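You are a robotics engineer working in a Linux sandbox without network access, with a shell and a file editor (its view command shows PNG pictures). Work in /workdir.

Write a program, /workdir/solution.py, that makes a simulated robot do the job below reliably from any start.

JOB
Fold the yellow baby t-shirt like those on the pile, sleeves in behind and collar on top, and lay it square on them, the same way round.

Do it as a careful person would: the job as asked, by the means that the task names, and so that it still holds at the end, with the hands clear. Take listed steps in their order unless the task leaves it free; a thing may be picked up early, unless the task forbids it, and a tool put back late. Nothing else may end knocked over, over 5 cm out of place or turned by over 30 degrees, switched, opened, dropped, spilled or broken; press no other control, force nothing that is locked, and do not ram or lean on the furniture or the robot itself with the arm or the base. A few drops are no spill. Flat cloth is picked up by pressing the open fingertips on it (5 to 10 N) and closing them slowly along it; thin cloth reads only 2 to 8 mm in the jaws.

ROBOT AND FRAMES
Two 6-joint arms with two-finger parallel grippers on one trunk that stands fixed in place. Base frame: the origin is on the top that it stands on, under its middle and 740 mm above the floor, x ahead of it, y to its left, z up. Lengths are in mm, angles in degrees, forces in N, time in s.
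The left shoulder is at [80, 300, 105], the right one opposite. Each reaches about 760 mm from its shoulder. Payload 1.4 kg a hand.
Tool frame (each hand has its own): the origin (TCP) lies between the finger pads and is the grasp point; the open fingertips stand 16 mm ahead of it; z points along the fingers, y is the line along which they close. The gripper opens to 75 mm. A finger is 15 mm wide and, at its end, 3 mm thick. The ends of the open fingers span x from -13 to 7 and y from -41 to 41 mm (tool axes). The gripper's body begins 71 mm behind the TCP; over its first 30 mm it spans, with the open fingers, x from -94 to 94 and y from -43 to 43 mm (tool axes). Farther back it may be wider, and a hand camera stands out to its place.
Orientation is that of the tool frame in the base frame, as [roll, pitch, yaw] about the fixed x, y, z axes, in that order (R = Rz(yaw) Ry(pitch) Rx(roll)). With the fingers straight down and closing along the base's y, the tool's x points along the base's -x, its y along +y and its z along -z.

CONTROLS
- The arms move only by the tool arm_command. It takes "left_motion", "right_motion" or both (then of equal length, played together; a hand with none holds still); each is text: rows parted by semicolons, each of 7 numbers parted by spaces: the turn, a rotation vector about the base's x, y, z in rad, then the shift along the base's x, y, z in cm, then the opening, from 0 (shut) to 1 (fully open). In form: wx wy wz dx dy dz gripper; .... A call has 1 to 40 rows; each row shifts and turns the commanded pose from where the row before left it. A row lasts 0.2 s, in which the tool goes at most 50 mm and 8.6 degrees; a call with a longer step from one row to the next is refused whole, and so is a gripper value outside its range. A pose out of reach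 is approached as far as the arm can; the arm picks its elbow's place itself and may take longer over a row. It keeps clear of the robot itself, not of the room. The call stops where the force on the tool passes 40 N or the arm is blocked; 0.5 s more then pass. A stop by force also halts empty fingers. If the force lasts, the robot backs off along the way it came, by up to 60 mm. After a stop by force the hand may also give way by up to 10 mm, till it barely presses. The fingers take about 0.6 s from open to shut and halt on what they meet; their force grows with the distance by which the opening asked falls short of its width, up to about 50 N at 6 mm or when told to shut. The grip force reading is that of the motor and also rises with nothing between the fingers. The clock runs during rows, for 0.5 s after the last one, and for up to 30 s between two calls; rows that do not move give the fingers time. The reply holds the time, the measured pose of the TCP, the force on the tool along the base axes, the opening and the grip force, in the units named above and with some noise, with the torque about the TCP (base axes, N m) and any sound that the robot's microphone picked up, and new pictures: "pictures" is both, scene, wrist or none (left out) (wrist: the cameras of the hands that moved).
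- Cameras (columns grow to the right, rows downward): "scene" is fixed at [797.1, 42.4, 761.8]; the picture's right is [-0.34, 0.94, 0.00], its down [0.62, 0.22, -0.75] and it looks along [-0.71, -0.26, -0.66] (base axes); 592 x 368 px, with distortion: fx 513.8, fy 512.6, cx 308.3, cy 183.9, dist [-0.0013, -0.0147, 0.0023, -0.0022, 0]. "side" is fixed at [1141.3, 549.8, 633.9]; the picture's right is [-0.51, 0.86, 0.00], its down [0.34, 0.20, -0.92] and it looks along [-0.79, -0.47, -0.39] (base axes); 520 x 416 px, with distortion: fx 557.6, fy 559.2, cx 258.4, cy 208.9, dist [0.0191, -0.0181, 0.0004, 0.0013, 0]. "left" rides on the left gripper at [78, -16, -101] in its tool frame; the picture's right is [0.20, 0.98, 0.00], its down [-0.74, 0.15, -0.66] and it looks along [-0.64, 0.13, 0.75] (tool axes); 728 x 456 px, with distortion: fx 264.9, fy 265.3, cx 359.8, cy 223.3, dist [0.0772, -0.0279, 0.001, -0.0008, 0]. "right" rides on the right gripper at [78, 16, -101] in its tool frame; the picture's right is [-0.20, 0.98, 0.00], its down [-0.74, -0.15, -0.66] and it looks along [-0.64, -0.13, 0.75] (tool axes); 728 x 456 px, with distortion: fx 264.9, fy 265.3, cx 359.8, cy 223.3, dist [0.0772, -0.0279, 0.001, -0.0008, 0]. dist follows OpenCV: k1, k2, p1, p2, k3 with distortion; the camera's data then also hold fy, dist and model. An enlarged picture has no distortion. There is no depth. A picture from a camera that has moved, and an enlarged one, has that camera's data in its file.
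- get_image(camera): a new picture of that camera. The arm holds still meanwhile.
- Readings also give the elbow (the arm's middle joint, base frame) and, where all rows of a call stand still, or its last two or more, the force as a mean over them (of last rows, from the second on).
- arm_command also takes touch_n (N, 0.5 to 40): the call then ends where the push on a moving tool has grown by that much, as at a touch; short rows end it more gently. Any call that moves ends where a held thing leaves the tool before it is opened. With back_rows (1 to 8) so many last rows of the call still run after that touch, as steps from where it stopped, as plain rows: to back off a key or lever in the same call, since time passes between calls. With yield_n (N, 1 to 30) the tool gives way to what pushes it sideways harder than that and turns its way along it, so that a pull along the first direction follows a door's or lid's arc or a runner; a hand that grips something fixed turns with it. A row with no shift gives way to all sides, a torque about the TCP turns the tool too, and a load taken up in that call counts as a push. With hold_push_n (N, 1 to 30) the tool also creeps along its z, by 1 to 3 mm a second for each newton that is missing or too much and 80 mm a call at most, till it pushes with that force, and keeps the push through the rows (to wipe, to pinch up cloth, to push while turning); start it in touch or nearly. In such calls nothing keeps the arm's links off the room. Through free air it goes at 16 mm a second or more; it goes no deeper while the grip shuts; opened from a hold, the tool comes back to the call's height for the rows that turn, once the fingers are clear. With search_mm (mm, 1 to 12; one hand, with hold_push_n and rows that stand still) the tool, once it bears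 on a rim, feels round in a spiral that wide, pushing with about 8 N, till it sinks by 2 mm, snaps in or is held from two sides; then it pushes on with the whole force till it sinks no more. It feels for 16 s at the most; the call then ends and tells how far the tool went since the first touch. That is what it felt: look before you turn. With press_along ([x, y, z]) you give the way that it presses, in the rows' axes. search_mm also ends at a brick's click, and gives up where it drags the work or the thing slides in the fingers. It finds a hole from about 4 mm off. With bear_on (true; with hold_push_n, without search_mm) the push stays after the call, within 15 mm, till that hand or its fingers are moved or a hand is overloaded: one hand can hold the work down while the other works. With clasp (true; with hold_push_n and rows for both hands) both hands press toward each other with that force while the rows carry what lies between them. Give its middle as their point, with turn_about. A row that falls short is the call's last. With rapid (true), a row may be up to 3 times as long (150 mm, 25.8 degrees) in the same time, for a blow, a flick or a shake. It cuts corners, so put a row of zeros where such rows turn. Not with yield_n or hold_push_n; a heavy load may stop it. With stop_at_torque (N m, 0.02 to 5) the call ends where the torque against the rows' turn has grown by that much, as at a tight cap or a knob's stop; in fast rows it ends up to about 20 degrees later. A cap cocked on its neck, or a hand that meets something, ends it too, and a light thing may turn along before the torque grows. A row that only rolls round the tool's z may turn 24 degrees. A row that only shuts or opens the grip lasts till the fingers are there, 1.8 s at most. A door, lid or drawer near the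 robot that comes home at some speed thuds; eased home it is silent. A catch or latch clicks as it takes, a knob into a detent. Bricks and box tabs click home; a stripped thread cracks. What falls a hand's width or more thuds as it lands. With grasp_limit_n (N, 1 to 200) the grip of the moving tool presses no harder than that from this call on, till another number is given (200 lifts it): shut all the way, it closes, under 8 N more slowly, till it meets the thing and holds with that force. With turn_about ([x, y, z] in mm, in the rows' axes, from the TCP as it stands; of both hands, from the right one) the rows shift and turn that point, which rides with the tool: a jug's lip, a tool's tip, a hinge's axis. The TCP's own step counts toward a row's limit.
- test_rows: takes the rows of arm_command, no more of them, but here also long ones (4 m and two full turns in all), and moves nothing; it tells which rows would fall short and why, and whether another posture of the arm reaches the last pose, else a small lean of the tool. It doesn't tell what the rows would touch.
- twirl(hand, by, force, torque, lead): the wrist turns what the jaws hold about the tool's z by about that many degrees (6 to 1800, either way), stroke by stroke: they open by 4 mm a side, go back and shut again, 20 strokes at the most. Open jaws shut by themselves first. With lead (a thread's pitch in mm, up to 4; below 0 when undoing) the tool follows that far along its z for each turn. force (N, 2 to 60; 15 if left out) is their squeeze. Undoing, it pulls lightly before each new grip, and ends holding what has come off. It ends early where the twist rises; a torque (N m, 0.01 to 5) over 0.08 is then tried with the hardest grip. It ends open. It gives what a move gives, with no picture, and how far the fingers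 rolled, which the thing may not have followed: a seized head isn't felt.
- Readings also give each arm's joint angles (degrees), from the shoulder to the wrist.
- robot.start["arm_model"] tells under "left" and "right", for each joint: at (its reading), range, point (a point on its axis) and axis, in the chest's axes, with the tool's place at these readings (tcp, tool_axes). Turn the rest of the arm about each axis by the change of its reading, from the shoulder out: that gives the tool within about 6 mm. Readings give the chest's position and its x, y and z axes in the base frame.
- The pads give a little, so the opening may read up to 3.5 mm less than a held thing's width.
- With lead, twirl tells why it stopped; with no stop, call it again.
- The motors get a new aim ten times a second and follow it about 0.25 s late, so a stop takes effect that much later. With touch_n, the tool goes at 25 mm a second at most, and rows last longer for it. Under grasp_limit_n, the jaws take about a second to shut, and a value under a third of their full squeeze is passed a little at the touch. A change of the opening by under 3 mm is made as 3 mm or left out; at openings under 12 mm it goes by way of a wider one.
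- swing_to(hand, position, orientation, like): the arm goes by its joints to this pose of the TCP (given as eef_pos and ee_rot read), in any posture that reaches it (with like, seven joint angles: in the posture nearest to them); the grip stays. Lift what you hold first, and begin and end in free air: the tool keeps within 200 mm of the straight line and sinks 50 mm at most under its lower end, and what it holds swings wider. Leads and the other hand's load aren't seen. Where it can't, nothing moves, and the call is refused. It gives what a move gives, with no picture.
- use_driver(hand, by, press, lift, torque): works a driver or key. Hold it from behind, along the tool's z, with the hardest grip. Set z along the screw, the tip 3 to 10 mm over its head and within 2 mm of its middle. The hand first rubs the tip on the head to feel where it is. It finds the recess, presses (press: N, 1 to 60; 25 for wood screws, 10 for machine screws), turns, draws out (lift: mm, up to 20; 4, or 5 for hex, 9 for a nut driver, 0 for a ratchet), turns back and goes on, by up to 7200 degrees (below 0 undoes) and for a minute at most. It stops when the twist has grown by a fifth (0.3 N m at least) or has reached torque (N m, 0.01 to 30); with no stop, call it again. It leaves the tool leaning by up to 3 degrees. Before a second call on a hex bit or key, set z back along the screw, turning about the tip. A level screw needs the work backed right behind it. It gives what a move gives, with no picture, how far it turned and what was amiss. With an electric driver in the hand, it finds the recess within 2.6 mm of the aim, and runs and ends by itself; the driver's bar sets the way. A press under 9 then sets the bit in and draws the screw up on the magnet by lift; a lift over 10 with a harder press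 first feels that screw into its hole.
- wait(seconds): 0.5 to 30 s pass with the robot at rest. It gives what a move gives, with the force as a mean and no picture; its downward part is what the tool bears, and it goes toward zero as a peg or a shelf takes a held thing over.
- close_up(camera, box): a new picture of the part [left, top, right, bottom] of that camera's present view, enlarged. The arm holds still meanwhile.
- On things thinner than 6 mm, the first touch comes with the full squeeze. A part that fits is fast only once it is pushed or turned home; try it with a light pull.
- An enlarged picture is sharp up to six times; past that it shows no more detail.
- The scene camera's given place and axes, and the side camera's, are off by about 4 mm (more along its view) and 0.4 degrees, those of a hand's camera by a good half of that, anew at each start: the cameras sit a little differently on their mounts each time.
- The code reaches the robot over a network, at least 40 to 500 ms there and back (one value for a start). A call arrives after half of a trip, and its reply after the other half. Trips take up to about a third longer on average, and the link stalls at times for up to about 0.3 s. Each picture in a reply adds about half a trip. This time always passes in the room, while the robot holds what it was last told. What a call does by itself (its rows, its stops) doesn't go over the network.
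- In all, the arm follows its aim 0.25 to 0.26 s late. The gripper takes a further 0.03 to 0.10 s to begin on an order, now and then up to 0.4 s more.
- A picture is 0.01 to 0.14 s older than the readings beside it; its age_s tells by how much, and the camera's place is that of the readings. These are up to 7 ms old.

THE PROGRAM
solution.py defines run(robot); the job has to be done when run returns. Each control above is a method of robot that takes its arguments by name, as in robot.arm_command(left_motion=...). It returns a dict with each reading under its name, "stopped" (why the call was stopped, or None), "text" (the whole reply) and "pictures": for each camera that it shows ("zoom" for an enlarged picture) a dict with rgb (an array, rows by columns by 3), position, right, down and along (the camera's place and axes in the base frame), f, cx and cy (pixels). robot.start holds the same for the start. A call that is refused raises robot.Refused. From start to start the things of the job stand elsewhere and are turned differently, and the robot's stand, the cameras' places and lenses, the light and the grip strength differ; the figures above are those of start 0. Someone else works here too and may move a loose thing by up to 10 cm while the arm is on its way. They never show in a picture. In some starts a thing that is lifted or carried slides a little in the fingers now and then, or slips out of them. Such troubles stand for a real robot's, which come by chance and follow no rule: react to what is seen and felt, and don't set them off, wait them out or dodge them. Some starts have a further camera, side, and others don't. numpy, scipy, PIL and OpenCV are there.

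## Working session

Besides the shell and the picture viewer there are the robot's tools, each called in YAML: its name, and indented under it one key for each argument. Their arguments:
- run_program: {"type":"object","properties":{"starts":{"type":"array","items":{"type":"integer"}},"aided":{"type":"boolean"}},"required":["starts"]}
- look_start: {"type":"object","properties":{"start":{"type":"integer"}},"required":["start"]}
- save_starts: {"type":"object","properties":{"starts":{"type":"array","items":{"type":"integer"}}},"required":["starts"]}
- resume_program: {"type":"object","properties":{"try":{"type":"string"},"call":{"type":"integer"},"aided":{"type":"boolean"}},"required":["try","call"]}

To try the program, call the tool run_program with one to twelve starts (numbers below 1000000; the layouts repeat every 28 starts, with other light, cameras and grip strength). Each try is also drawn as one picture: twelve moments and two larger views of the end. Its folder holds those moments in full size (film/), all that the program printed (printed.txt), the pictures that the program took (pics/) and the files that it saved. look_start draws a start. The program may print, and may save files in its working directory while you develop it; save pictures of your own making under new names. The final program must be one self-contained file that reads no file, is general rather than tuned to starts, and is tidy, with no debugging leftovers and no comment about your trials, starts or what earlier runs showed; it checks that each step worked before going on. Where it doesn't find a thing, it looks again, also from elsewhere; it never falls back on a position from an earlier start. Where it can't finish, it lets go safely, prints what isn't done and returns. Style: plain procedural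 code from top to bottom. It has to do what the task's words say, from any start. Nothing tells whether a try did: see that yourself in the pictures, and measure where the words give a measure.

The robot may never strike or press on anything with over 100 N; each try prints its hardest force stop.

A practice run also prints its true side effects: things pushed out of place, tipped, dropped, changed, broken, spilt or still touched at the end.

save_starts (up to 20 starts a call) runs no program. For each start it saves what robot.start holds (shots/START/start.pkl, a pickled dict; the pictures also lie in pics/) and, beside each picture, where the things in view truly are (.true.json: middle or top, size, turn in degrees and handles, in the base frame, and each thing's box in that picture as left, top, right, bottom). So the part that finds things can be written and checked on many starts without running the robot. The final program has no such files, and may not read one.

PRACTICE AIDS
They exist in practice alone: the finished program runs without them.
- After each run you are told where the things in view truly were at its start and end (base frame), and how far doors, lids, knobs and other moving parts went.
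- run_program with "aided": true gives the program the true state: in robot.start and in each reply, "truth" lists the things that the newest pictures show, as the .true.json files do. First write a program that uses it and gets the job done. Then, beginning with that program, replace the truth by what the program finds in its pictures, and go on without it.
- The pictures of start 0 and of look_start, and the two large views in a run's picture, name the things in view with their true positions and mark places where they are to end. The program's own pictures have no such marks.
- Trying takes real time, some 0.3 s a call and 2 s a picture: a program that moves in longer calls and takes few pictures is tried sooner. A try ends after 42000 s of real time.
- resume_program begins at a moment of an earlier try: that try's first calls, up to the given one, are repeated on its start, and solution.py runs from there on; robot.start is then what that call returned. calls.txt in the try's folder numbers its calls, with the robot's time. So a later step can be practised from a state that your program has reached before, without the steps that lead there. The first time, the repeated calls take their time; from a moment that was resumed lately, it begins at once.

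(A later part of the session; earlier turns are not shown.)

```bash
cd /workdir; ls; ls src tools; wc -l src/*.py; cat build.sh
```

```text
__pycache__
build.sh
old
pics
runs
shots
solution.py
src
start0
tools
view
src:
act.py
dbg.py
fit.py
fold.py
kin.py
main0.py
mot.py
off6.py
top.py
vis.py

tools:
L.py
b.py
cal.py
cam.py
errors.json
fitcol.py
grip.py
last.sh
lg.sh
m0.py
m1.py
manh.py
mock.py
mont.py
piles.json
sv.py
var.py
  192 src/act.py
   40 src/dbg.py
  122 src/fit.py
  271 src/fold.py
  168 src/kin.py
   12 src/main0.py
  135 src/mot.py
    1 src/off6.py
   84 src/top.py
  129 src/vis.py
 1154 total
#!/bin/bash
# build.sh part... : solution.py = library + parts
cd /workdir; (cd src; cat kin.py mot.py vis.py top.py fit.py act.py fold.py dbg.py "$@") > solution.py
```

```bash
cd /workdir; cat src/kin.py src/mot.py src/vis.py
```

```text
"""Folds the yellow baby t-shirt and lays it on the pile."""
import itertools

import cv2
import numpy as np
from scipy import ndimage
from scipy.optimize import least_squares, minimize
from scipy.spatial import cKDTree
from scipy.spatial.transform import Rotation

HANDS = ("left", "right")
SIDE = {"left": 1.0, "right": -1.0}
OTHER = {"left": "right", "right": "left"}
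UP = np.array([0.0, 0.0, 1.0])
state = {}


class Failed(Exception):
    """The job cannot be finished."""


# ---------------------------------------------------------------- geometry

def rot(axis, degrees):
    angle = np.radians(degrees)
    i = "xyz".index(axis)
    j, k = (i + 1) % 3, (i + 2) % 3
    matrix = np.zeros(np.shape(angle) + (3, 3))
    matrix[..., i, i] = 1.0
    matrix[..., j, j] = matrix[..., k, k] = np.cos(angle)
    matrix[..., k, j], matrix[..., j, k] = np.sin(angle), -np.sin(angle)
    return matrix


def length(v):
    return np.linalg.norm(v, axis=-1)


def unit(v):
    return np.asarray(v, float) / np.maximum(length(v), 1e-9)[..., None]


def heading(v):
    return np.degrees(np.arctan2(np.asarray(v)[..., 1], np.asarray(v)[..., 0]))


def toward(degrees):
    return np.stack([np.cos(np.radians(degrees)), np.sin(np.radians(degrees))], -1)


def wrap(degrees):
    return (degrees + 180.0) % 360.0 - 180.0


def at(xy, z):
    return np.array([xy[0], xy[1], z], float)


def turn_between(a, b):
    return Rotation.from_matrix(b @ a.T).as_rotvec()


def frame_at(origin, degrees):
    """A level frame: its origin, and its two axes as rows."""
    return np.asarray(origin, float), toward(np.array([degrees, degrees + 90.0]))


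def out_of(frame, points):
    return frame[0] + np.asarray(points, float) @ frame[1]


def into(frame, points):
    return (np.asarray(points, float) - frame[0]) @ frame[1].T


# ---------------------------------------------------------------- the arms

UPPER_ARM, FOREARM, WRIST, HAND = 264.0, 252.2, 73.3, np.array([42.5, 0.0, 167.2])
JOINT_LOW = np.array([-145.0, -85.0, 8.0, -72.0, -85.0, -115.0])
JOINT_HIGH = np.array([145.0, 115.0, 158.0, 99.5, 85.0, 115.0])
FINGERTIPS = np.array([-3.0, 0.0, 16.0])  # the middle between them, in the tool's frame
HAND_BALLS = np.array([(-14, 0, -11, 14), (-52, 38, -70, 12), (-52, -38, -70, 12), (-88, 42, -100, 14), (-90, -36, -78, 14),
                       (-80, 0, -88, 18), (-4, 34, -62, 12), (-4, -34, -62, 12), (88, -20, -112, 19), (35, -12, -112, 12),
                       (-45, 0, -95, 40), (-45, 0, -150, 37), (-47, 0, -195, 37)], float)
MAST = np.linspace([0.0, 0.0, 20.0], [0.0, 0.0, 740.0], 19), np.r_[68.0, 52.0, np.full(17, 27.0)]
FARTHEST = 575.0  # no hand goes farther ahead, where a wall may stand
# How an arm and its camera differ from what the readings tell, and the usual sizes of these errors.
JOINT_OFFSETS, FOOT_SHIFT, CAMERA_TURN, CAMERA_SHIFT = slice(0, 6), slice(6, 9), slice(9, 12), slice(12, 15)
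USUAL_ERRORS = np.array([0.5, 1.0, 1.0, 4.0, 2.0, 4.0, 15.0, 5.0, 5.0, 0.3, 0.3, 0.3, 3.0, 3.0, 3.0])


def arm_base(hand):
    return np.array([60.0, 300.0 * SIDE[hand], 105.0]) + state["errors"][hand][FOOT_SHIFT]


def bearing(hand, point):
    return heading(np.asarray(point)[..., :2] - arm_base(hand)[:2])


def tool_axes(yaw, tilt=(0.0, 0.0)):
    """Fingers down and turned by yaw, then tilted toward the level vector tilt by its length in degrees."""
    way = heading(tilt)
    return rot("z", way) @ rot("y", -length(tilt)) @ rot("z", yaw - way) @ np.diag([-1.0, 1.0, -1.0])


def joints_for(hand, p, axes):
    """Joint angles (between the links) of poses, and their margins to the limits in degrees."""
    c = p - axes @ HAND - arm_base(hand)
    azimuth = heading(c)
    local = rot("z", -azimuth) @ axes
    sideways = np.degrees(np.arcsin(np.clip(local[..., 1, 2], -1, 1)))
    pitch = np.degrees(np.arctan2(local[..., 0, 2], local[..., 2, 2])) % 360.0
    roll = heading((rot("x", sideways) @ rot("y", -pitch) @ local)[..., 0])
    r = length(c[..., :2]) - 20.0 - WRIST * np.sin(np.radians(pitch))
    z = c[..., 2] - WRIST * np.cos(np.radians(pitch))
    span = np.hypot(r, z)
    bend = np.arccos(np.clip((span ** 2 - UPPER_ARM ** 2 - FOREARM ** 2) / (2 * UPPER_ARM * FOREARM), -1, 1))
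    shoulder = np.degrees(np.arctan2(r, z) - np.arctan2(FOREARM * np.sin(bend), UPPER_ARM + FOREARM * np.cos(bend)))
    bend = np.degrees(bend)
    q = np.stack([azimuth, shoulder, bend, pitch - shoulder - bend, sideways, roll], -1)
    read = q - state["errors"][hand][JOINT_OFFSETS]
    spare = (UPPER_ARM + FOREARM - span[..., None]) / 2.0 - 4.0
    return q, np.concatenate([np.minimum(read - JOINT_LOW, JOINT_HIGH - read), spare], -1)


def arm_points(hand, q):
    """Shoulder, elbow, wrist, hand's root and TCP, and the tool's axes, at these joint angles."""
    plane, pitches = rot("z", q[..., 0]), np.cumsum(q[..., 1:4], -1)
    points = [arm_base(hand) + plane[..., 0] * 20.0]
    for i, link in enumerate((UPPER_ARM, FOREARM, WRIST)):
        points.append(points[-1] + link * (plane @ rot("y", pitches[..., i]))[..., 2])
    axes = plane @ rot("y", pitches[..., 2]) @ rot("x", -q[..., 4]) @ rot("z", q[..., 5])
    return np.stack(points + [points[-1] + axes @ HAND], -2), axes


def arm_balls(hand, q):
    """Centres and radii of balls that cover an arm: 8 up to the elbow, 8 from there to the wrist, then the hand's."""
    points, axes = arm_points(hand, q)
    foot = np.broadcast_to(arm_base(hand) - 90.0 * UP, points[..., 0, :].shape)
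    chain = [foot, points[..., 0, :], points[..., 1, :], points[..., 2, :]]
    links = [np.linspace(a, b, count, endpoint=False, axis=-2) for a, b, count in zip(chain, chain[1:], (2, 6, 6))]
    own = points[..., 4:, :] + (HAND_BALLS[:, :3] * [1.0, SIDE[hand], 1.0]) @ np.swapaxes(axes, -1, -2)
    motor = points[..., 3, :] - 66.0 * (rot("z", q[..., 0]) @ rot("y", q[..., 1:4].sum(-1)))[..., 0]
    radii = np.r_[45.0, 48.0, 60.0, np.full(11, 44.0), 52.0, 42.0, HAND_BALLS[:, 3]]
    return np.concatenate(links + [points[..., 2:3, :], motor[..., None, :], own], -2), radii


def gaps(a, b):
    """How far each ball of a is from the nearest one of b."""
    squares = (a[0] ** 2).sum(-1)[..., None] + (b[0] ** 2).sum(-1)[..., None, :] - 2.0 * a[0] @ np.swapaxes(b[0], -1, -2)
    return (np.sqrt(np.abs(squares)) - b[1]).min(-1) - a[1]


def room_for(hand, p, axes):
    """How freely the arm holds these poses (its joints' margins and its gaps to itself, mast and table), and its balls."""
    q, margins = joints_for(hand, p, axes)
    centres, radii = arm_balls(hand, q)
    own = gaps((centres[..., 16:, :], radii[16:]), (centres[..., :7, :], radii[:7])).min(-1)
    mast = gaps((centres[..., 8:, :], radii[8:]), MAST).min(-1)
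    table = (np.minimum(centres[..., 2], FARTHEST - centres[..., 0]) - radii)[..., 17:].min(-1)
    return np.concatenate([margins, np.stack([own - 10.0, mast, table], -1) / 2.0 - 5.0], -1), (centres, radii)


def tcp_for(tips, axes, opening=0.0):
    """The TCP that puts the fingertips' middle over these points, and the lowest tip at their height."""
    p = tips - axes @ FINGERTIPS
    p[..., 2] += 10.0 * np.abs(axes[..., 2, 0]) + (opening / 2.0 + 2.0) * np.abs(axes[..., 2, 1])
    return p


# ---------------------------------------------------------------- moving

PARKED = {"left": np.array([25.0, -20.0, 75.0, 85.0, 0.0, -40.0]),
          "right": np.array([-25.0, -20.0, 75.0, 85.0, 0.0, 40.0])}
JAW = 75.0
APART = 14.0  # the least gap between the two arms


def offset(hand, p, axes, sign):
    """The pose to which the joints' offsets (sign 1) or their reverse (sign -1) take this one."""
    q = joints_for(hand, p, axes)[0]
    points, turns = arm_points(hand, np.array([q, q + sign * state["errors"][hand][JOINT_OFFSETS]]))
    return p + points[1, -1] - points[0, -1], turns[1] @ turns[0].T @ axes


def as_read(hand, p, axes):
    p, axes = offset(hand, p, axes, -1)
    return p - state["errors"][hand][FOOT_SHIFT], axes


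def reading(hand, reply=None):
    reply = reply or state["last"]
    return (np.array(reply[hand + "_eef_pos"], float),
            Rotation.from_euler("xyz", reply[hand + "_ee_rot"], degrees=True).as_matrix())


def pose(hand, reply=None):
    p, axes = reading(hand, reply)
    return offset(hand, p + state["errors"][hand][FOOT_SHIFT], axes, 1)


def lag(hand):
    """From where the hand has come to rest to where it is commanded."""
    return state["aim"][hand][0] - reading(hand)[0]


def joints(hand):
    return joints_for(hand, *pose(hand))[0]


def width(hand):
    return state["last"][hand + "_width"]


def begin(robot):
    state.clear()
    state.update(robot=robot, last=robot.start, errors={hand: 0.0 * USUAL_ERRORS for hand in HANDS})
    state["aim"] = {hand: reading(hand) for hand in HANDS}
    state["opening"] = {hand: JAW if width(hand) > 20 else 0.0 for hand in HANDS}


def send(rows, **options):
    """Plays each hand's rows of (turn, shift, opening); tells whether all of them ran."""
    text = {hand + "_motion": "; ".join(" ".join("%.4f" % v for v in [*turn, *(shift / 10.0), opening / JAW])
                                        for turn, shift, opening in steps) for hand, steps in rows.items()}
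    reply = state["last"] = state["robot"].arm_command(**text, **options)
    whole = not reply["stopped"] and "out of reach" not in reply["text"]
    for hand, steps in rows.items():
        p, axes = state["aim"][hand]
        for turn, shift, opening in steps:
            p, axes = p + shift, Rotation.from_rotvec(turn).as_matrix() @ axes
        if "hold_push_n" in options:
            p = at(p, reading(hand)[0][2] - 5.0)
        state["aim"][hand] = (p, axes) if whole else reading(hand)
        state["opening"][hand] = opening if whole or width(hand) > 12.0 else 0.0
    log(rows, options, reply)
    return whole


def move(paths, speed=48.0, rest=0, pictures="none", **options):
    """Takes each hand through its (position, axes, opening); both reach their n-th one together."""
    turn_step = 0.0029 * max(speed, 50.0)
    now = dict(state["aim"])
    rows = {hand: [] for hand in paths}
    for goals in zip(*paths.values()):
        legs = {}
        for hand, (p, axes, opening) in zip(paths, goals):
            p, axes = as_read(hand, p, axes)
            legs[hand] = turn_between(now[hand][1], axes), p - now[hand][0], opening
            now[hand] = p, axes
        count = max(max(length(turn) / turn_step, length(shift) / speed) for turn, shift, _ in legs.values())
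        count = max(1, int(np.ceil(count)))
        for hand, (turn, shift, opening) in legs.items():
            rows[hand] += [(turn / count, shift / count, opening)] * count
    for steps in rows.values():
        steps += [(np.zeros(3), np.zeros(3), steps[-1][2])] * rest
    total = len(next(iter(rows.values())))
    if speed > 50.0:
        options["rapid"] = True
    return all(send({hand: steps[first:first + 40] for hand, steps in rows.items()},
                    pictures=pictures if first + 40 >= total else "none", **options) for first in range(0, total, 40))


def sweep(stations):
    """The joint angles of both arms in small steps through these stations."""
    steps = {hand: [] for hand in HANDS}
    for start, end in zip(stations, stations[1:]):
        longest = 0.0
        for hand in HANDS:
            points, axes = arm_points(hand, np.linspace(start[hand], end[hand], 9))
            turns = Rotation.from_matrix(axes[1:] @ np.swapaxes(axes[:-1], 1, 2)).magnitude()
            longest = max(longest, 8 * length(np.diff(points[:, -1], axis=0)).max() / 85.0, 8 * turns.max() / 0.24)
        for hand in HANDS:
            steps[hand] += list(np.linspace(start[hand], end[hand], int(longest) + 2)[1:])
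    return {hand: np.array(q) for hand, q in steps.items()}


def swing_path(goals):
    """A way for both arms to these joint angles (a hand with none stays) that keeps them clear of each other."""
    start = {hand: joints(hand) for hand in HANDS}
    end = {**start, **goals}
    detours = [[], *([{**start, hand: end[hand]}] for hand in HANDS), *([{**start, hand: PARKED[hand]},
               {**end, hand: PARKED[hand]}] for hand in HANDS), [PARKED]]
    found = []
    for detour in detours:
        steps = sweep([start, *detour, end])
        apart = gaps(*(arm_balls(hand, steps[hand]) for hand in HANDS)).min(-1)
        found.append((min(apart.min() - min(apart[-1], APART + 6.0), 0.0), -len(apart), steps))
    steps = max(found, key=lambda way: way[:2])[2]
    return {hand: [(points[-1], axes) for points, axes in zip(*arm_points(hand, steps[hand]))] for hand in HANDS}


def swing(goals, opening=0.0, **options):
    """Moves the arms through free air to these joint angles, and sets the opening at the end."""
    for attempt in range(3):
        paths = {hand: [(*step, opening if i >= len(path) - 3 else state["opening"][hand]) for i, step in enumerate(path)]
                 for hand, path in swing_path(goals).items()}
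        if move(paths, speed=100.0, **options):
            return
        for hand in HANDS:
            p, axes = pose(hand)
            move({hand: [(p + 30.0 * (UP + at(toward(bearing(hand, p) + 60.0 * SIDE[hand]), 0.0)), axes, JAW / 2)]})
    raise Failed("the arms do not get to where they are sent")

# ---------------------------------------------------------------- cameras

def camera_from(picture, hand=None, reply=None):
    """A picture with its camera's data; a hand's camera is put where the calibrated arm holds it."""
    left, _, right = np.linalg.svd(np.array([picture["right"], picture["down"], picture["along"]], float))
    f = float(picture["f"])
    camera = dict(rgb=picture["rgb"], position=np.array(picture["position"], float), axes=left @ right, hand=hand,
                  lens=np.array([[f, 0, picture["cx"]], [0, picture.get("fy", f), picture["cy"]], [0, 0, 1.0]]),
                  dist=np.array(picture.get("dist", np.zeros(5)), float))
    if hand:
        p, axes = reading(hand, reply)
        true_p, true_axes = pose(hand, reply)
        errors = state["errors"][hand]
        turn = true_axes @ Rotation.from_rotvec(errors[CAMERA_TURN], degrees=True).as_matrix() @ axes.T
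        camera.update(position=true_p + true_axes @ (axes.T @ (camera["position"] - p) + errors[CAMERA_SHIFT]),
                      axes=camera["axes"] @ turn.T, tool=(true_p, true_axes), opening=(reply or state["last"])[hand + "_width"])
    return camera


def look(name):
    return camera_from(state["robot"].get_image(camera=name)["pictures"][name], name if name in HANDS else None)


def project(camera, points):
    local = (np.asarray(points, float) - camera["position"]) @ camera["axes"].T
    depth = np.maximum(local[..., 2], 1e-3)
    x, y = local[..., 0] / depth, local[..., 1] / depth
    k1, k2, p1, p2 = camera["dist"][:4]
    r2 = x * x + y * y
    scale = 1 + k1 * r2 + k2 * r2 * r2
    lens = camera["lens"]
    u = lens[0, 0] * (x * scale + 2 * p1 * x * y + p2 * (r2 + 2 * x * x)) + lens[0, 2]
    v = lens[1, 1] * (y * scale + p1 * (r2 + 2 * y * y) + 2 * p2 * x * y) + lens[1, 2]
    return np.where(((depth > 1) & (r2 < 3.0))[..., None], np.stack([u, v], -1), -1e4)


def rays(camera, pixels):
    flat = cv2.undistortPointsIter(np.asarray(pixels, float).reshape(-1, 1, 2), camera["lens"], camera["dist"],
                                   None, None, (cv2.TERM_CRITERIA_COUNT, 30, 0)).reshape(-1, 2)
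    ways = np.c_[flat, np.ones(len(flat))] @ camera["axes"]
    return ways / np.linalg.norm(ways, axis=1, keepdims=True)


def own_hand_mask(camera):
    """The pixels in which a hand's camera sees its own gripper."""
    mask = np.zeros(camera["rgb"].shape[:2], np.uint8)
    if camera["hand"]:
        p, axes = camera["tool"]
        half = camera["opening"] / 2.0
        parts = [[(x, y, -62.0) for x in (-90.0, 4.0) for y in (-56.0 - half / 3, 56.0 + half / 3)]
                 + [(x, y, -90.0) for x in (-20.0, 2.0) for y in (-50.0, 50.0)]]
        for side in (-1.0, 1.0):
            parts.append([(x, side * (half + y), z) for x, y, z in
                          ((9, -1, 18), (9, 4, 18), (-14, -1, 18), (-14, 4, 18), (10, -1, -55), (10, 32, -55),
                           (-60, -1, -70), (-60, 32, -70), (10, 9, -8))])
        for part in parts:
            pixels = project(camera, p + np.array(part) @ axes.T)
            cv2.fillConvexPoly(mask, cv2.convexHull(pixels[pixels[:, 0] > -5e3].astype(np.int32)), 1)
    return mask > 0


def cameras_in(reply):
    return [camera_from(picture, name if name in HANDS else None, reply) for name, picture in reply["pictures"].items()]


def views_from(goals, opening=0.0):
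    """The hands' pictures at these joint angles. At rest in free air the readings also refine the commanded poses."""
    swing(goals, opening, rest=2, pictures="wrist")
    for hand, (p, axes) in state["aim"].items():
        state["aim"][hand] = p - lag(hand) / 2, Rotation.from_rotvec(turn_between(axes, reading(hand)[1]) / 2).as_matrix() @ axes
    return cameras_in(state["last"])


def disc(radius):
    return cv2.getStructuringElement(cv2.MORPH_ELLIPSE, (2 * radius + 1, 2 * radius + 1))


# ---------------------------------------------------------------- calibration on the holes in the arms' base plates

HOLES = np.array([[(60.0 + x, middle + y, 2.0) for x in (-20, 20) for y in (-20, 20)] for middle in (-370, -230, 230, 370)])
PLATE_VIEWS = np.array([(20, -14, 105, 84, -31, -63), (10, 13, 78, 91, -41, -76), (11, -20, 115, 83, 34, 73),
                        (-35, 2, 96, 87, -40, 19), (-41, -9, 89, 81, -4, 25), (-60, -30, 102, 61, -23, 35),
                        (-69, -33, 117, 44, 4, 43), (-55, -12, 108, 84, 38, 75), (-70, -24, 97, 90, 2, 95),
                        (-65, -19, 39, 92, 7, 65)], float)


def holes_in(camera, square):
    """The pixels of a square of four bright holes, or None."""
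    corner = square.mean(0) - [85.0, 85.0, 0.0]
    pixels = project(camera, corner + np.stack(np.indices((171, 171, 1)), -1)[:, :, 0]).astype(np.float32)
    light = np.log(camera["rgb"].mean(2, dtype=np.float32) + 5.0)
    light = cv2.GaussianBlur(cv2.remap(light, pixels, None, cv2.INTER_LINEAR, borderValue=9.0), (0, 0), 1.2)
    contrast = light - cv2.dilate(light, disc(7) - np.pad(disc(6), 1))
    dots = []
    for i, j in np.argwhere(((contrast > 0.06) & (light == cv2.dilate(light, disc(4))))[4:-4, 4:-4]):
        dot = np.maximum(light[i:i + 9, j:j + 9] - (light - 0.6 * contrast)[i + 4, j + 4], 0.0)
        dots.append(corner + at(np.add(ndimage.center_of_mass(dot), (i, j)), 0.0))
    dots = np.array(dots)
    for dot in dots:
        found = dots[length((square - square[0] + dot)[:, None] - dots).argmin(1)]
        if length(found - found.mean(0) - square + square.mean(0)).max() < 5.0:
            return project(camera, found)
    return None


def calibrate():
    """Finds each arm's errors; tells whether they explain the pictures."""
    replies = []
    for q in PLATE_VIEWS:
        views_from({hand: q * [SIDE[hand], 1, 1, 1, SIDE[hand], SIDE[hand]] for hand in HANDS})
        replies.append(state["last"])

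    def misses(shares, hand, seen):
        state["errors"][hand] = shares * USUAL_ERRORS
        return np.concatenate([(project(camera_from(reply["pictures"][hand], hand, reply), square) - pixels).ravel() / 0.7
                               for reply, square, pixels in seen] + [shares])

    good = True
    for hand in HANDS:
        for tolerance in (4.0, 1.5):
            seen = [(reply, square, holes_in(camera_from(reply["pictures"][hand], hand, reply), square))
                    for reply in replies for square in HOLES]
            seen = [sight for sight in seen if sight[2] is not None]
            fit = least_squares(misses, state["errors"][hand] / USUAL_ERRORS, args=(hand, seen), loss="soft_l1", f_scale=tolerance)
            left = misses(fit.x, hand, seen)
        say("calibrated", hand, len(seen), np.median(np.abs(left)), np.abs(left).max(), state["errors"][hand].round(2).tolist())
        good &= len(seen) >= 4 and np.median(np.abs(left)) < 1.5
    return good
```

```bash
cd /workdir; cat src/top.py src/fit.py src/act.py
```

```text
# ---------------------------------------------------------------- the table seen from above

CORNER = np.array([-60.0, -740.0])  # cell (0, 0) of the top view; a cell is 1 mm, rows run along x
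CELLS = (700, 1200)
SURVEY = {"left": np.array([-27.0, 7.0, 33.0, 88.0, -30.0, -105.0]),
          "right": np.array([-6.0, -9.0, 63.0, 88.0, 52.0, 88.0])}


def cell(xy):
    return tuple(np.clip(np.round(np.asarray(xy)[..., :2] - CORNER).astype(int), 0, np.array(CELLS) - 1).T)


def points_of(mask):
    return np.argwhere(mask) + CORNER


def grown(mask, radius):
    change = cv2.dilate if radius > 0 else cv2.erode
    return change(mask.astype(np.uint8), disc(abs(radius))) > 0


def largest(mask):
    labels, count = ndimage.label(mask)
    return labels == 1 + np.argmax(np.bincount(labels.ravel())[1:]) if count else mask


def robot_mask(camera):
    """The pixels in which the arms or the mast may hide the table."""
    mask = own_hand_mask(camera).astype(np.uint8)
    groups = [(np.linspace([0, 0, 20], [0, 0, 800], 40), np.r_[48, 45, 42, 35, np.full(36, 26.0)])]
    for hand in HANDS:
        centres, radii = arm_balls(hand, joints(hand))
        count = 14 if hand == camera["hand"] else None
        groups.append((centres[:count], np.clip(radii[:count], 26.0, 44.0)))
    around = np.array([toward(a) for a in range(0, 360, 30)])
    for centres, radii in groups:
        for centre, radius in zip(centres, radii):
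            way = unit(centre - camera["position"])
            across = unit(np.cross(way, [0.3, 0.5, 0.8]))
            rim = project(camera, centre + radius * around @ np.array([across, np.cross(way, across)]))
            if (rim[:, 0] > -5e3).all():
                cv2.fillConvexPoly(mask, rim.astype(np.int32), 1)
    return mask > 0


def top_view(camera, height=6.0):
    """The picture drawn onto a level plane, its colours as multiples of the table's grey, and what is seen of it."""
    if "hidden" not in camera:
        camera["hidden"] = robot_mask(camera)
    grid = np.stack([*np.meshgrid(CORNER[0] + np.arange(0, CELLS[0], 4) + 1.5, CORNER[1] + np.arange(0, CELLS[1], 4) + 1.5,
                                  indexing="ij"), np.full((CELLS[0] // 4, CELLS[1] // 4), height)], -1)
    pixels = cv2.resize(project(camera, grid).astype(np.float32), CELLS[::-1])
    rgb = cv2.remap(camera["rgb"], pixels, None, cv2.INTER_LINEAR).astype(np.float32) + 1.0
    clear = np.pad(~camera["hidden"][3:-3, 3:-3], 3).astype(np.uint8)
    seen = cv2.remap(clear, pixels, None, cv2.INTER_NEAREST) > 0
    if "grey" not in camera:
        (x0, y0), (x1, y1) = cell([100, -600]), cell([400, 350])
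        sample = rgb[x0:x1:4, y0:y1:4][seen[x0:x1:4, y0:y1:4]]
        if len(sample) < 50:
            return rgb, seen & False
        warmth = np.log(sample[:, 1] / sample[:, 2])
        camera["grey"] = np.median(sample[warmth < np.percentile(warmth, 15) + 0.08], axis=0)
    return rgb / camera["grey"], seen


def is_yellow(rgb):
    return (rgb[..., 1] > 1.52 * rgb[..., 2]) & (rgb[..., 0] > 1.05 * rgb[..., 1]) & (rgb[..., 0] > 0.12)


def cloth_in(camera, height):
    """The shirt's cells in a camera's top view, with its print, and the cells that the camera sees."""
    rgb, seen = top_view(camera, height)
    return ndimage.binary_fill_holes(grown(grown(is_yellow(rgb) & seen, 3), -3)) & seen, seen


def shirt_mask(cameras, height=8.0):
    """Where the shirt is in all cameras that see the place."""
    some, every = np.zeros(CELLS, bool), np.ones(CELLS, bool)
    for camera in cameras:
        cloth, seen = cloth_in(camera, height)
        some |= cloth
        every &= cloth | ~seen
    return largest(grown(grown(some & every, -2), 2))


# ---------------------------------------------------------------- shapes

# The flat t-shirt as (u, v): u runs from the hem to the collar, v from the middle to the side.
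SHIRT_LENGTH, HALF_WIDTH = 325.0, 122.0
SIDES = (1.0, -1.0)
PILE_HEIGHT = 40.0


def box(frame, u, v):
    """The cells between these limits of a frame's two coordinates."""
    corners = out_of(frame, [(u[0], v[0]), (u[1], v[0]), (u[1], v[1]), (u[0], v[1])]) - CORNER
    return cv2.fillConvexPoly(np.zeros(CELLS, np.uint8), np.round(8 * corners[:, ::-1]).astype(np.int32), 1, shift=3) > 0


def extent(mask, frame, axis, place):
    """The least and the greatest coordinate of the mask along one axis of the frame, at this place on the other."""
    points = into(frame, points_of(mask))
    off = np.abs(points[:, 1 - axis] - place)
    return np.percentile(points[off < off.min() + 5.0, axis], [0.3, 99.7])


def edge_at(mask, frame, u, side):
    return (side * extent(mask, frame, 1, u)).max()


def corners_of(mask):
    """The outline's corners on the table, counter-clockwise: (point, direction into the cloth, angle)."""
    rim = max(cv2.findContours(mask.astype(np.uint8), cv2.RETR_EXTERNAL, cv2.CHAIN_APPROX_NONE)[0], key=len)
    rim = ndimage.gaussian_filter1d(rim[:, 0, ::-1] + CORNER, 2.0, axis=0, mode="wrap")
    before, after = unit(np.roll(rim, 40, 0) - rim), unit(np.roll(rim, -40, 0) - rim)
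    angles = (heading(before) - heading(after)) % 360.0
    sharpest = (angles == ndimage.minimum_filter1d(angles, 61, mode="wrap")) & (angles < 150.0)
    return [(rim[i], unit(before[i] + after[i]), angles[i]) for i in np.flatnonzero(sharpest & (rim[:, 0] < state["edge"] + 8.0))]


def hem_in(mask):
    """The frame in the middle of an end that is as wide, straight and square as the hem, or None."""
    found = []
    for (a, _, one), (b, _, other) in itertools.permutations(corners_of(mask), 2):
        if abs(length(a - b) / 2 - HALF_WIDTH + 5.0) < 18.0 and max(abs(one - 93.0), abs(other - 93.0)) < 35.0:
            frame = frame_at((a + b) / 2, heading(b - a) + 90.0)
            bends = [extent(mask, frame, 0, v)[0] for v in (-75.0, -25.0, 25.0, 75.0)]
            sides = [edge_at(mask, frame, u, side) - HALF_WIDTH + 3.0 for u in (35.0, 75.0) for side in SIDES]
            slope, start = np.polyfit((-75.0, -25.0, 25.0, 75.0), bends, 1)
            found.append((max(np.abs(bends).max(), 0.7 * np.abs(sides).max()),
                          frame_at(out_of(frame, (start, 0.0)), heading(frame[1][0]) - np.degrees(slope))))
    misfit, frame = min(found, key=lambda hem: hem[0], default=(np.inf, None))
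    return frame if misfit < 20.0 else None


def shows_print(cameras, mask):
    rgb, seen = top_view(cameras[0])
    return (grown(mask, -3) & seen & ~is_yellow(rgb) & (rgb[..., 1] > 0.9)).sum() > 900


def table_edge(camera):
    """How far ahead the table's grey top ends."""
    rgb, seen = top_view(camera, 0.0)
    (x0, y0), (_, y1) = cell([350.0, -300.0]), cell([350.0, 40.0])
    grey = np.abs(np.log(rgb[..., 0] / rgb[..., 2])) < 0.18
    bare = seen & ~is_yellow(rgb)
    other = (bare & ~grey)[x0:, y0:y1].sum(1) > (bare & grey)[x0:, y0:y1].sum(1)
    return min(350.0 + np.argmax(np.r_[other, True]), FARTHEST)


def pile_cells(camera):
    """The cells of the pile's pale green top in a camera's view, and those in which it would show."""
    rgb, seen = top_view(camera, PILE_HEIGHT - 2.0)
    red, green, blue = np.moveaxis(cv2.GaussianBlur(rgb, (0, 0), 1.5), -1, 0)
    seen = seen & ~grown(is_yellow(rgb), 5)
    return grown(grown((green > 1.04 * red) & (green > 1.04 * blue) & (green > 0.5) & seen, -3), 3), seen


def fitted_box(found, seen, size, frame):
    """The frame near this one in which a box of that size covers the found cells best, and the share that differs."""
    def misfit(x):
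        return ((box(frame_at(x[:2], x[2]), *np.outer(size, (-0.5, 0.5))) ^ found) & seen).sum() / max(found.sum(), 1)

    start = np.r_[frame[0], heading(frame[1][0])]
    simplex = start + np.vstack([np.zeros(3), np.diag([15.0, 15.0, 5.0])])
    fit = minimize(misfit, start, method="Nelder-Mead", options=dict(initial_simplex=simplex, xatol=0.3, fatol=1e-3))
    return frame_at(fit.x[:2], fit.x[2]), fit.fun


def pile_in(camera):
    """The frame in the middle of the pile, pointing to its collar, and its length and width; None unless all of it shows."""
    found, seen = pile_cells(camera)
    found = ndimage.binary_fill_holes(largest(grown(grown(found, 6), -6)))
    if not 15000 < found.sum() < 36000 or (grown(found, 4) & ~seen).sum() > 300:
        return None
    middle, _, turn = cv2.minAreaRect(points_of(found).astype(np.float32))
    light = cv2.GaussianBlur(np.log(top_view(camera, PILE_HEIGHT - 2.0)[0].sum(2)), (0, 0), 2.0)
    grooves = np.maximum(cv2.morphologyEx(light, cv2.MORPH_BLACKHAT, disc(11)) - 0.03, 1e-6) * grown(found, -12)
    collar = heading(ndimage.center_of_mass(grooves) + CORNER - middle)
    frame = frame_at(middle, turn + 90.0 * np.round(wrap(collar - turn) / 90.0))
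    size = np.sqrt(12.0) * into(frame, points_of(found)).std(0)
    return fitted_box(found, seen, size, frame)[0], size


def arc(radius, facing, span):
    """A filter that averages over an arc about its middle."""
    kernel = np.zeros((121, 121), np.float32)
    np.add.at(kernel, tuple(np.round(60 + radius * toward(facing + np.linspace(-span, span, 200))).astype(int).T), 1 / 200)
    return kernel


def collar_in(cameras, mask, height, facings):
    """The frame in the middle of a front neckline within the mask, pointing away from the chest, and how clear it is."""
    (x0, y0), (x1, y1) = cell(points_of(mask).min(0) - 20.0), cell(points_of(mask).max(0) + 20.0)
    found = []
    for camera in cameras:
        rgb, seen = top_view(camera, height)
        light = cv2.GaussianBlur(np.log(rgb[x0:x1, y0:y1, :2].sum(2)), (0, 0), 1.0)
        lines = np.clip(cv2.morphologyEx(light, cv2.MORPH_BLACKHAT, disc(5)) / 0.12, 0.0, 1.0) * (grown(mask, -2) & seen)[x0:x1, y0:y1]
        thick = cv2.GaussianBlur(cv2.dilate(lines, disc(1)), (0, 0), 1.0)
        for facing in facings:
            seam = arc(50.5, facing + 180.0, 80.0) + 0.4 * arc(38.5, facing + 180.0, 80.0) - arc(60.0, facing + 180.0, 80.0)
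            score = cv2.filter2D(thick, -1, seam, borderType=cv2.BORDER_CONSTANT)
            found.append((frame_at(CORNER + (x0, y0) + np.unravel_index(score.argmax(), score.shape), facing), score.max()))
    return max(found, key=lambda collar: collar[1])


# ---------------------------------------------------------------- planning a pinch and a carry

SCOOP = 0.2  # this tilt for each mm of cloth sets the outer finger on the table while the inner one is on the cloth
PINCH = 2  # the number of the stop at which the fingers close


def stop(xy, z, turn=0.0, tilt=(0.0, 0.0)):
    """A place of the fingertips, with the hand's turn since the pinch and its wished tilt."""
    return [xy[0], xy[1], z, turn, *tilt]


def floor_at(spot):
    return PILE_HEIGHT * (np.abs(into(state["pile"], spot)) < state["pile size"] / 2 + 15.0).all()


def action(spots, inwards, ways, opening=44.0, slack=25.0, thick=10.0, brush=0.0, edge=True):
    """A job for each spot: pinch there, closing along inward give or take slack, and carry along the stops of way.

    With edge the inner finger is set on the spot; without, the fingers close on it from the two sides.
    The opened fingers leave along their length, after brushing over the cloth by brush.
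    """
    stops = [np.array([stop(spot, floor_at(spot) + z) for spot in spots]) for z in (thick + 65.0, thick + 14.0, 0.0, 14.0)]
    marks = [PINCH]
    for goal in np.swapaxes(np.array(ways, float), 0, 1):
        count = max(length((goal - stops[-1])[:, :3]).max() / 110.0, np.abs(goal - stops[-1])[:, 3].max() / 25.0)
        stops += list(np.linspace(stops[-1], goal, int(count) + 2)[1:])
        marks.append(len(stops) - 1)
    for share, rise in ((0.2, 10.0), (1.0, 55.0)):
        stops.append(goal + [stop(-brush * unit(tilt) - share * tilt, rise) for tilt in goal[:, 4:]])
    return [dict(number=i, spot=np.asarray(spots[i], float), inward=unit(inwards[i]), stops=own, marks=marks,
                 opening=opening, slack=slack, thick=thick, edge=edge) for i, own in enumerate(np.swapaxes(stops, 0, 1))]


def yaw_for(hand, job, sense):
    way = bearing(hand, job["spot"])
    return way + wrap(heading(job["inward"]) - 90.0 * (sense + 1 - job["edge"]) - way)


def route_for(hand, job, sense, angles):
    """An arm's places, axes, room and balls for its hand's (yaw, lean, tilt) at each stop, and how awkward these are."""
    stops, (yaw, lean, tilt) = job["stops"], np.moveaxis(angles, -1, 0)
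    inward = sense * toward(yaw + 90.0)
    slant = lean[..., None] * toward(yaw) + tilt[..., None] * inward
    axes = tool_axes(yaw, slant)
    opening = job["opening"] * (np.arange(len(stops)) <= PINCH)
    places = tcp_for(stops[:, :3], axes, opening)
    places[..., :2] -= inward * job["edge"] * opening[:, None] / 2.0
    twist = yaw - stops[:, 3]
    awkward = [0.02 * lean, 0.02 * tilt, 0.08 * ((slant * unit(stops[:, 4:])).sum(-1) - length(stops[:, 4:])),
               0.08 * (yaw[..., [PINCH]] - yaw_for(hand, job, sense)), 0.05 * lean[..., [PINCH]],
               0.05 * (twist[..., -6:] - twist[..., [PINCH]])]
    steady = np.r_[0.3, 1.0, 1.5, 0.3, np.full(len(stops) - 7, 0.12), 0.5, 0.3]
    awkward += [steady * np.diff(angle) for angle in (twist, lean, tilt)]
    return places, axes, *room_for(hand, places, axes), np.concatenate(awkward, -1)


def planned(jobs, senses):
    """The plan for these jobs of the hands with the least awkward angles that leave the arms room, or None."""
    count = len(next(iter(jobs.values()))["stops"])
    if len(jobs) == 2 and unit((jobs["left"]["stops"] - jobs["right"]["stops"])[:, :2])[:, 1].min() < -0.75:
        return None
    start, free = np.zeros((2, len(jobs), count, 3))
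    for i, (hand, job) in enumerate(jobs.items()):
        ways, yaw = bearing(hand, job["stops"]), yaw_for(hand, job, senses[i])
        if abs(yaw - ways[PINCH]) > 112.0 + job["slack"]:
            return None
        rolls = np.clip(yaw + job["stops"][:, 3] - ways, -100.0, 100.0)
        start[i], free[i] = np.c_[ways + rolls, 20.0 * toward(-rolls) * [1.0, senses[i]]], (100.0, 80.0, 80.0)
        start[i, PINCH], free[i, PINCH] = (yaw, 0.0, SCOOP * job["thick"] * job["edge"]), (job["slack"], 45.0, 0.1)

    def judged(x):
        angles = x.reshape(-1, *start.shape)
        routes = [route_for(hand, jobs[hand], senses[i], angles[:, i]) for i, hand in enumerate(jobs)]
        balls = [route[3] for route in routes] + [arm_balls(hand, PARKED[hand]) for hand in HANDS if hand not in jobs]
        room = np.concatenate([route[2] for route in routes] + [(gaps(*balls) - APART) / 2.0], -1).reshape(len(angles), -1)
        return np.concatenate([2.0 * np.maximum(0.0, 5.5 - room)] + [route[4] for route in routes], -1), room, routes

    def slopes(x):
        faults = judged(np.vstack([x, x + 0.01 * np.eye(len(x))]))[0]
        return (faults[1:] - faults[0]).T / 0.01

    limits = (start - free).ravel(), (start + free).ravel()
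    fit = least_squares(lambda x: judged(x)[0][0], start.ravel(), slopes, limits, ftol=3e-3, max_nfev=40)
    _, room, routes = judged(fit.x)
    note_why(list(jobs), senses, round(fit.cost), room.reshape(count, -1).min(1).round(), room.reshape(count, -1).argmin(1))
    if room.min() < 1.5:
        return None
    return dict(cost=fit.cost, jobs=jobs, senses=senses, routes={hand: (own[0][0], own[1][0]) for hand, own in zip(jobs, routes)})


def first_plan(actions):
    """The best plan, with either hand in either job, for the first of these actions that has one; else None."""
    for jobs in actions:
        plans = [planned(dict(zip(hands, jobs)), senses) for hands in itertools.permutations(HANDS, len(jobs))
                 for senses in itertools.product(SIDES, repeat=len(jobs))]
        if any(plans):
            return min(filter(None, plans), key=lambda plan: plan["cost"])
    return None


def replanned(plan, actions):
    """The plan for the first of these actions that the hands can do with the same grips; else None."""
    plans = (planned({hand: jobs[job["number"]] for hand, job in plan["jobs"].items()}, plan["senses"]) for jobs in actions)
    return next(filter(None, plans), None)


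# ---------------------------------------------------------------- pinching and carrying

def holds(hand):
    return width(hand) > 1.0 and state["last"][hand + "_grip_force"] > 3.5


def opening_steps(p, axes, opening):
    """Opens the fingers in place, without pressing the lower one down."""
    return [(p + (rise + opening / 2.0 * abs(axes[2, 1])) * UP, axes, opening) for rise in (0.0, 2.0)]


def let_go(hands):
    paths = {}
    for hand in hands:
        p, axes = pose(hand)
        paths[hand] = opening_steps(p, axes, 40.0) + [(p + 45.0 * UP, axes, 40.0)]
    move(paths)


def pinch(jobs, routes, deeper):
    """Presses the open fingertips on the cloth and closes them along it."""
    def over(hand, shift):
        places, axes = routes[hand]
        return places[PINCH] + shift + at(deeper * jobs[hand]["inward"], 0.0), axes[PINCH], jobs[hand]["opening"]

    if not (move({hand: [over(hand, (job["thick"] + 14.0) * UP)] for hand, job in jobs.items()})
            and move({hand: [over(hand, at(0.8 * lag(hand), z)) for z in (14.0, 0.0)] for hand in jobs})):
        return
    rows = {}
    for hand, job in jobs.items():
        wide, count = job["opening"], round(job["opening"] / 12.0)
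        along = at(routes[hand][1][PINCH, :, 1], 0.0)
        along *= 1.0 if along[:2] @ job["inward"] > 0 else -1.0
        rows[hand] = [(np.zeros(3), 0.5 * along * side, wide) for side in (-1, 1) * 2]
        rows[hand] += [(np.zeros(3), (0.45 * wide / count if job["edge"] and i < count else 1.2 * (-1) ** i) * along,
                        max(0.0, 1.0 - (i + 1) / count) * wide) for i in range(count + 1)]
    if not send(rows, hold_push_n=9.0, press_along=[0, 0, -1]):
        move({hand: [(pose(hand)[0] + rise * UP, pose(hand)[1], 0.0) for rise in (1.0, 2.0, 3.0)] for hand in jobs})


def grab(plan, mask):
    """Goes over the plan's spots and, if the shirt still lies as in mask, pinches them; tells whether all hands hold."""
    jobs, routes = plan["jobs"], plan["routes"]
    keep(plan, mask)
    goals = {hand: joints_for(hand, places[0], axes[0])[0] for hand, (places, axes) in routes.items()}
    for camera in views_from({**PARKED, **goals}, max(job["opening"] for job in jobs.values())):
        cloth, seen = cloth_in(camera, 8.0)
        say("  gone", camera["hand"], (grown(mask, -14) & seen & ~cloth).sum(), (grown(mask, -14) & seen).sum())
    for deeper in (0.0, 5.0, -3.0):
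        pinch(jobs, routes, deeper)
        jobs = {hand: job for hand, job in jobs.items() if not holds(hand)}
        if not jobs:
            return True
        say("MISSED", *jobs)
        let_go(jobs)
    let_go(routes)
    return False


def follow(plan, numbers):
    """Carries the cloth through these stops, also if some of it slips out; tells whether all hands still hold it."""
    routes, numbers = plan["routes"], list(numbers)
    for attempt in range(4):
        if not numbers or move({hand: [(places[i], axes[i], 0.0) for i in numbers] for hand, (places, axes) in routes.items()}):
            return all(map(holds, routes))
        nearest = np.argmin(sum(length(places[numbers] - pose(hand)[0]) for hand, (places, _) in routes.items()))
        numbers = numbers[nearest + 1:]
    return False


def carry(plan, first=0, last=-1):
    """Carries the cloth from one stop of the action's way to another; 0 is the pinch."""
    marks = next(iter(plan["jobs"].values()))["marks"]
    return follow(plan, range(marks[first] + 1, marks[last] + 1))


def finish(plan, first=0):
    """Carries the cloth to the end of the way and lets go; tells whether it was held till then."""
    held = carry(plan, first)
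    if not move({hand: opening_steps(places[-3], axes[-3], 24.0) + [(places[i], axes[i], 24.0) for i in (-2, -1)]
                 for hand, (places, axes) in plan["routes"].items()}):
        let_go(plan["routes"])
    say("  held", held)
    return held
```

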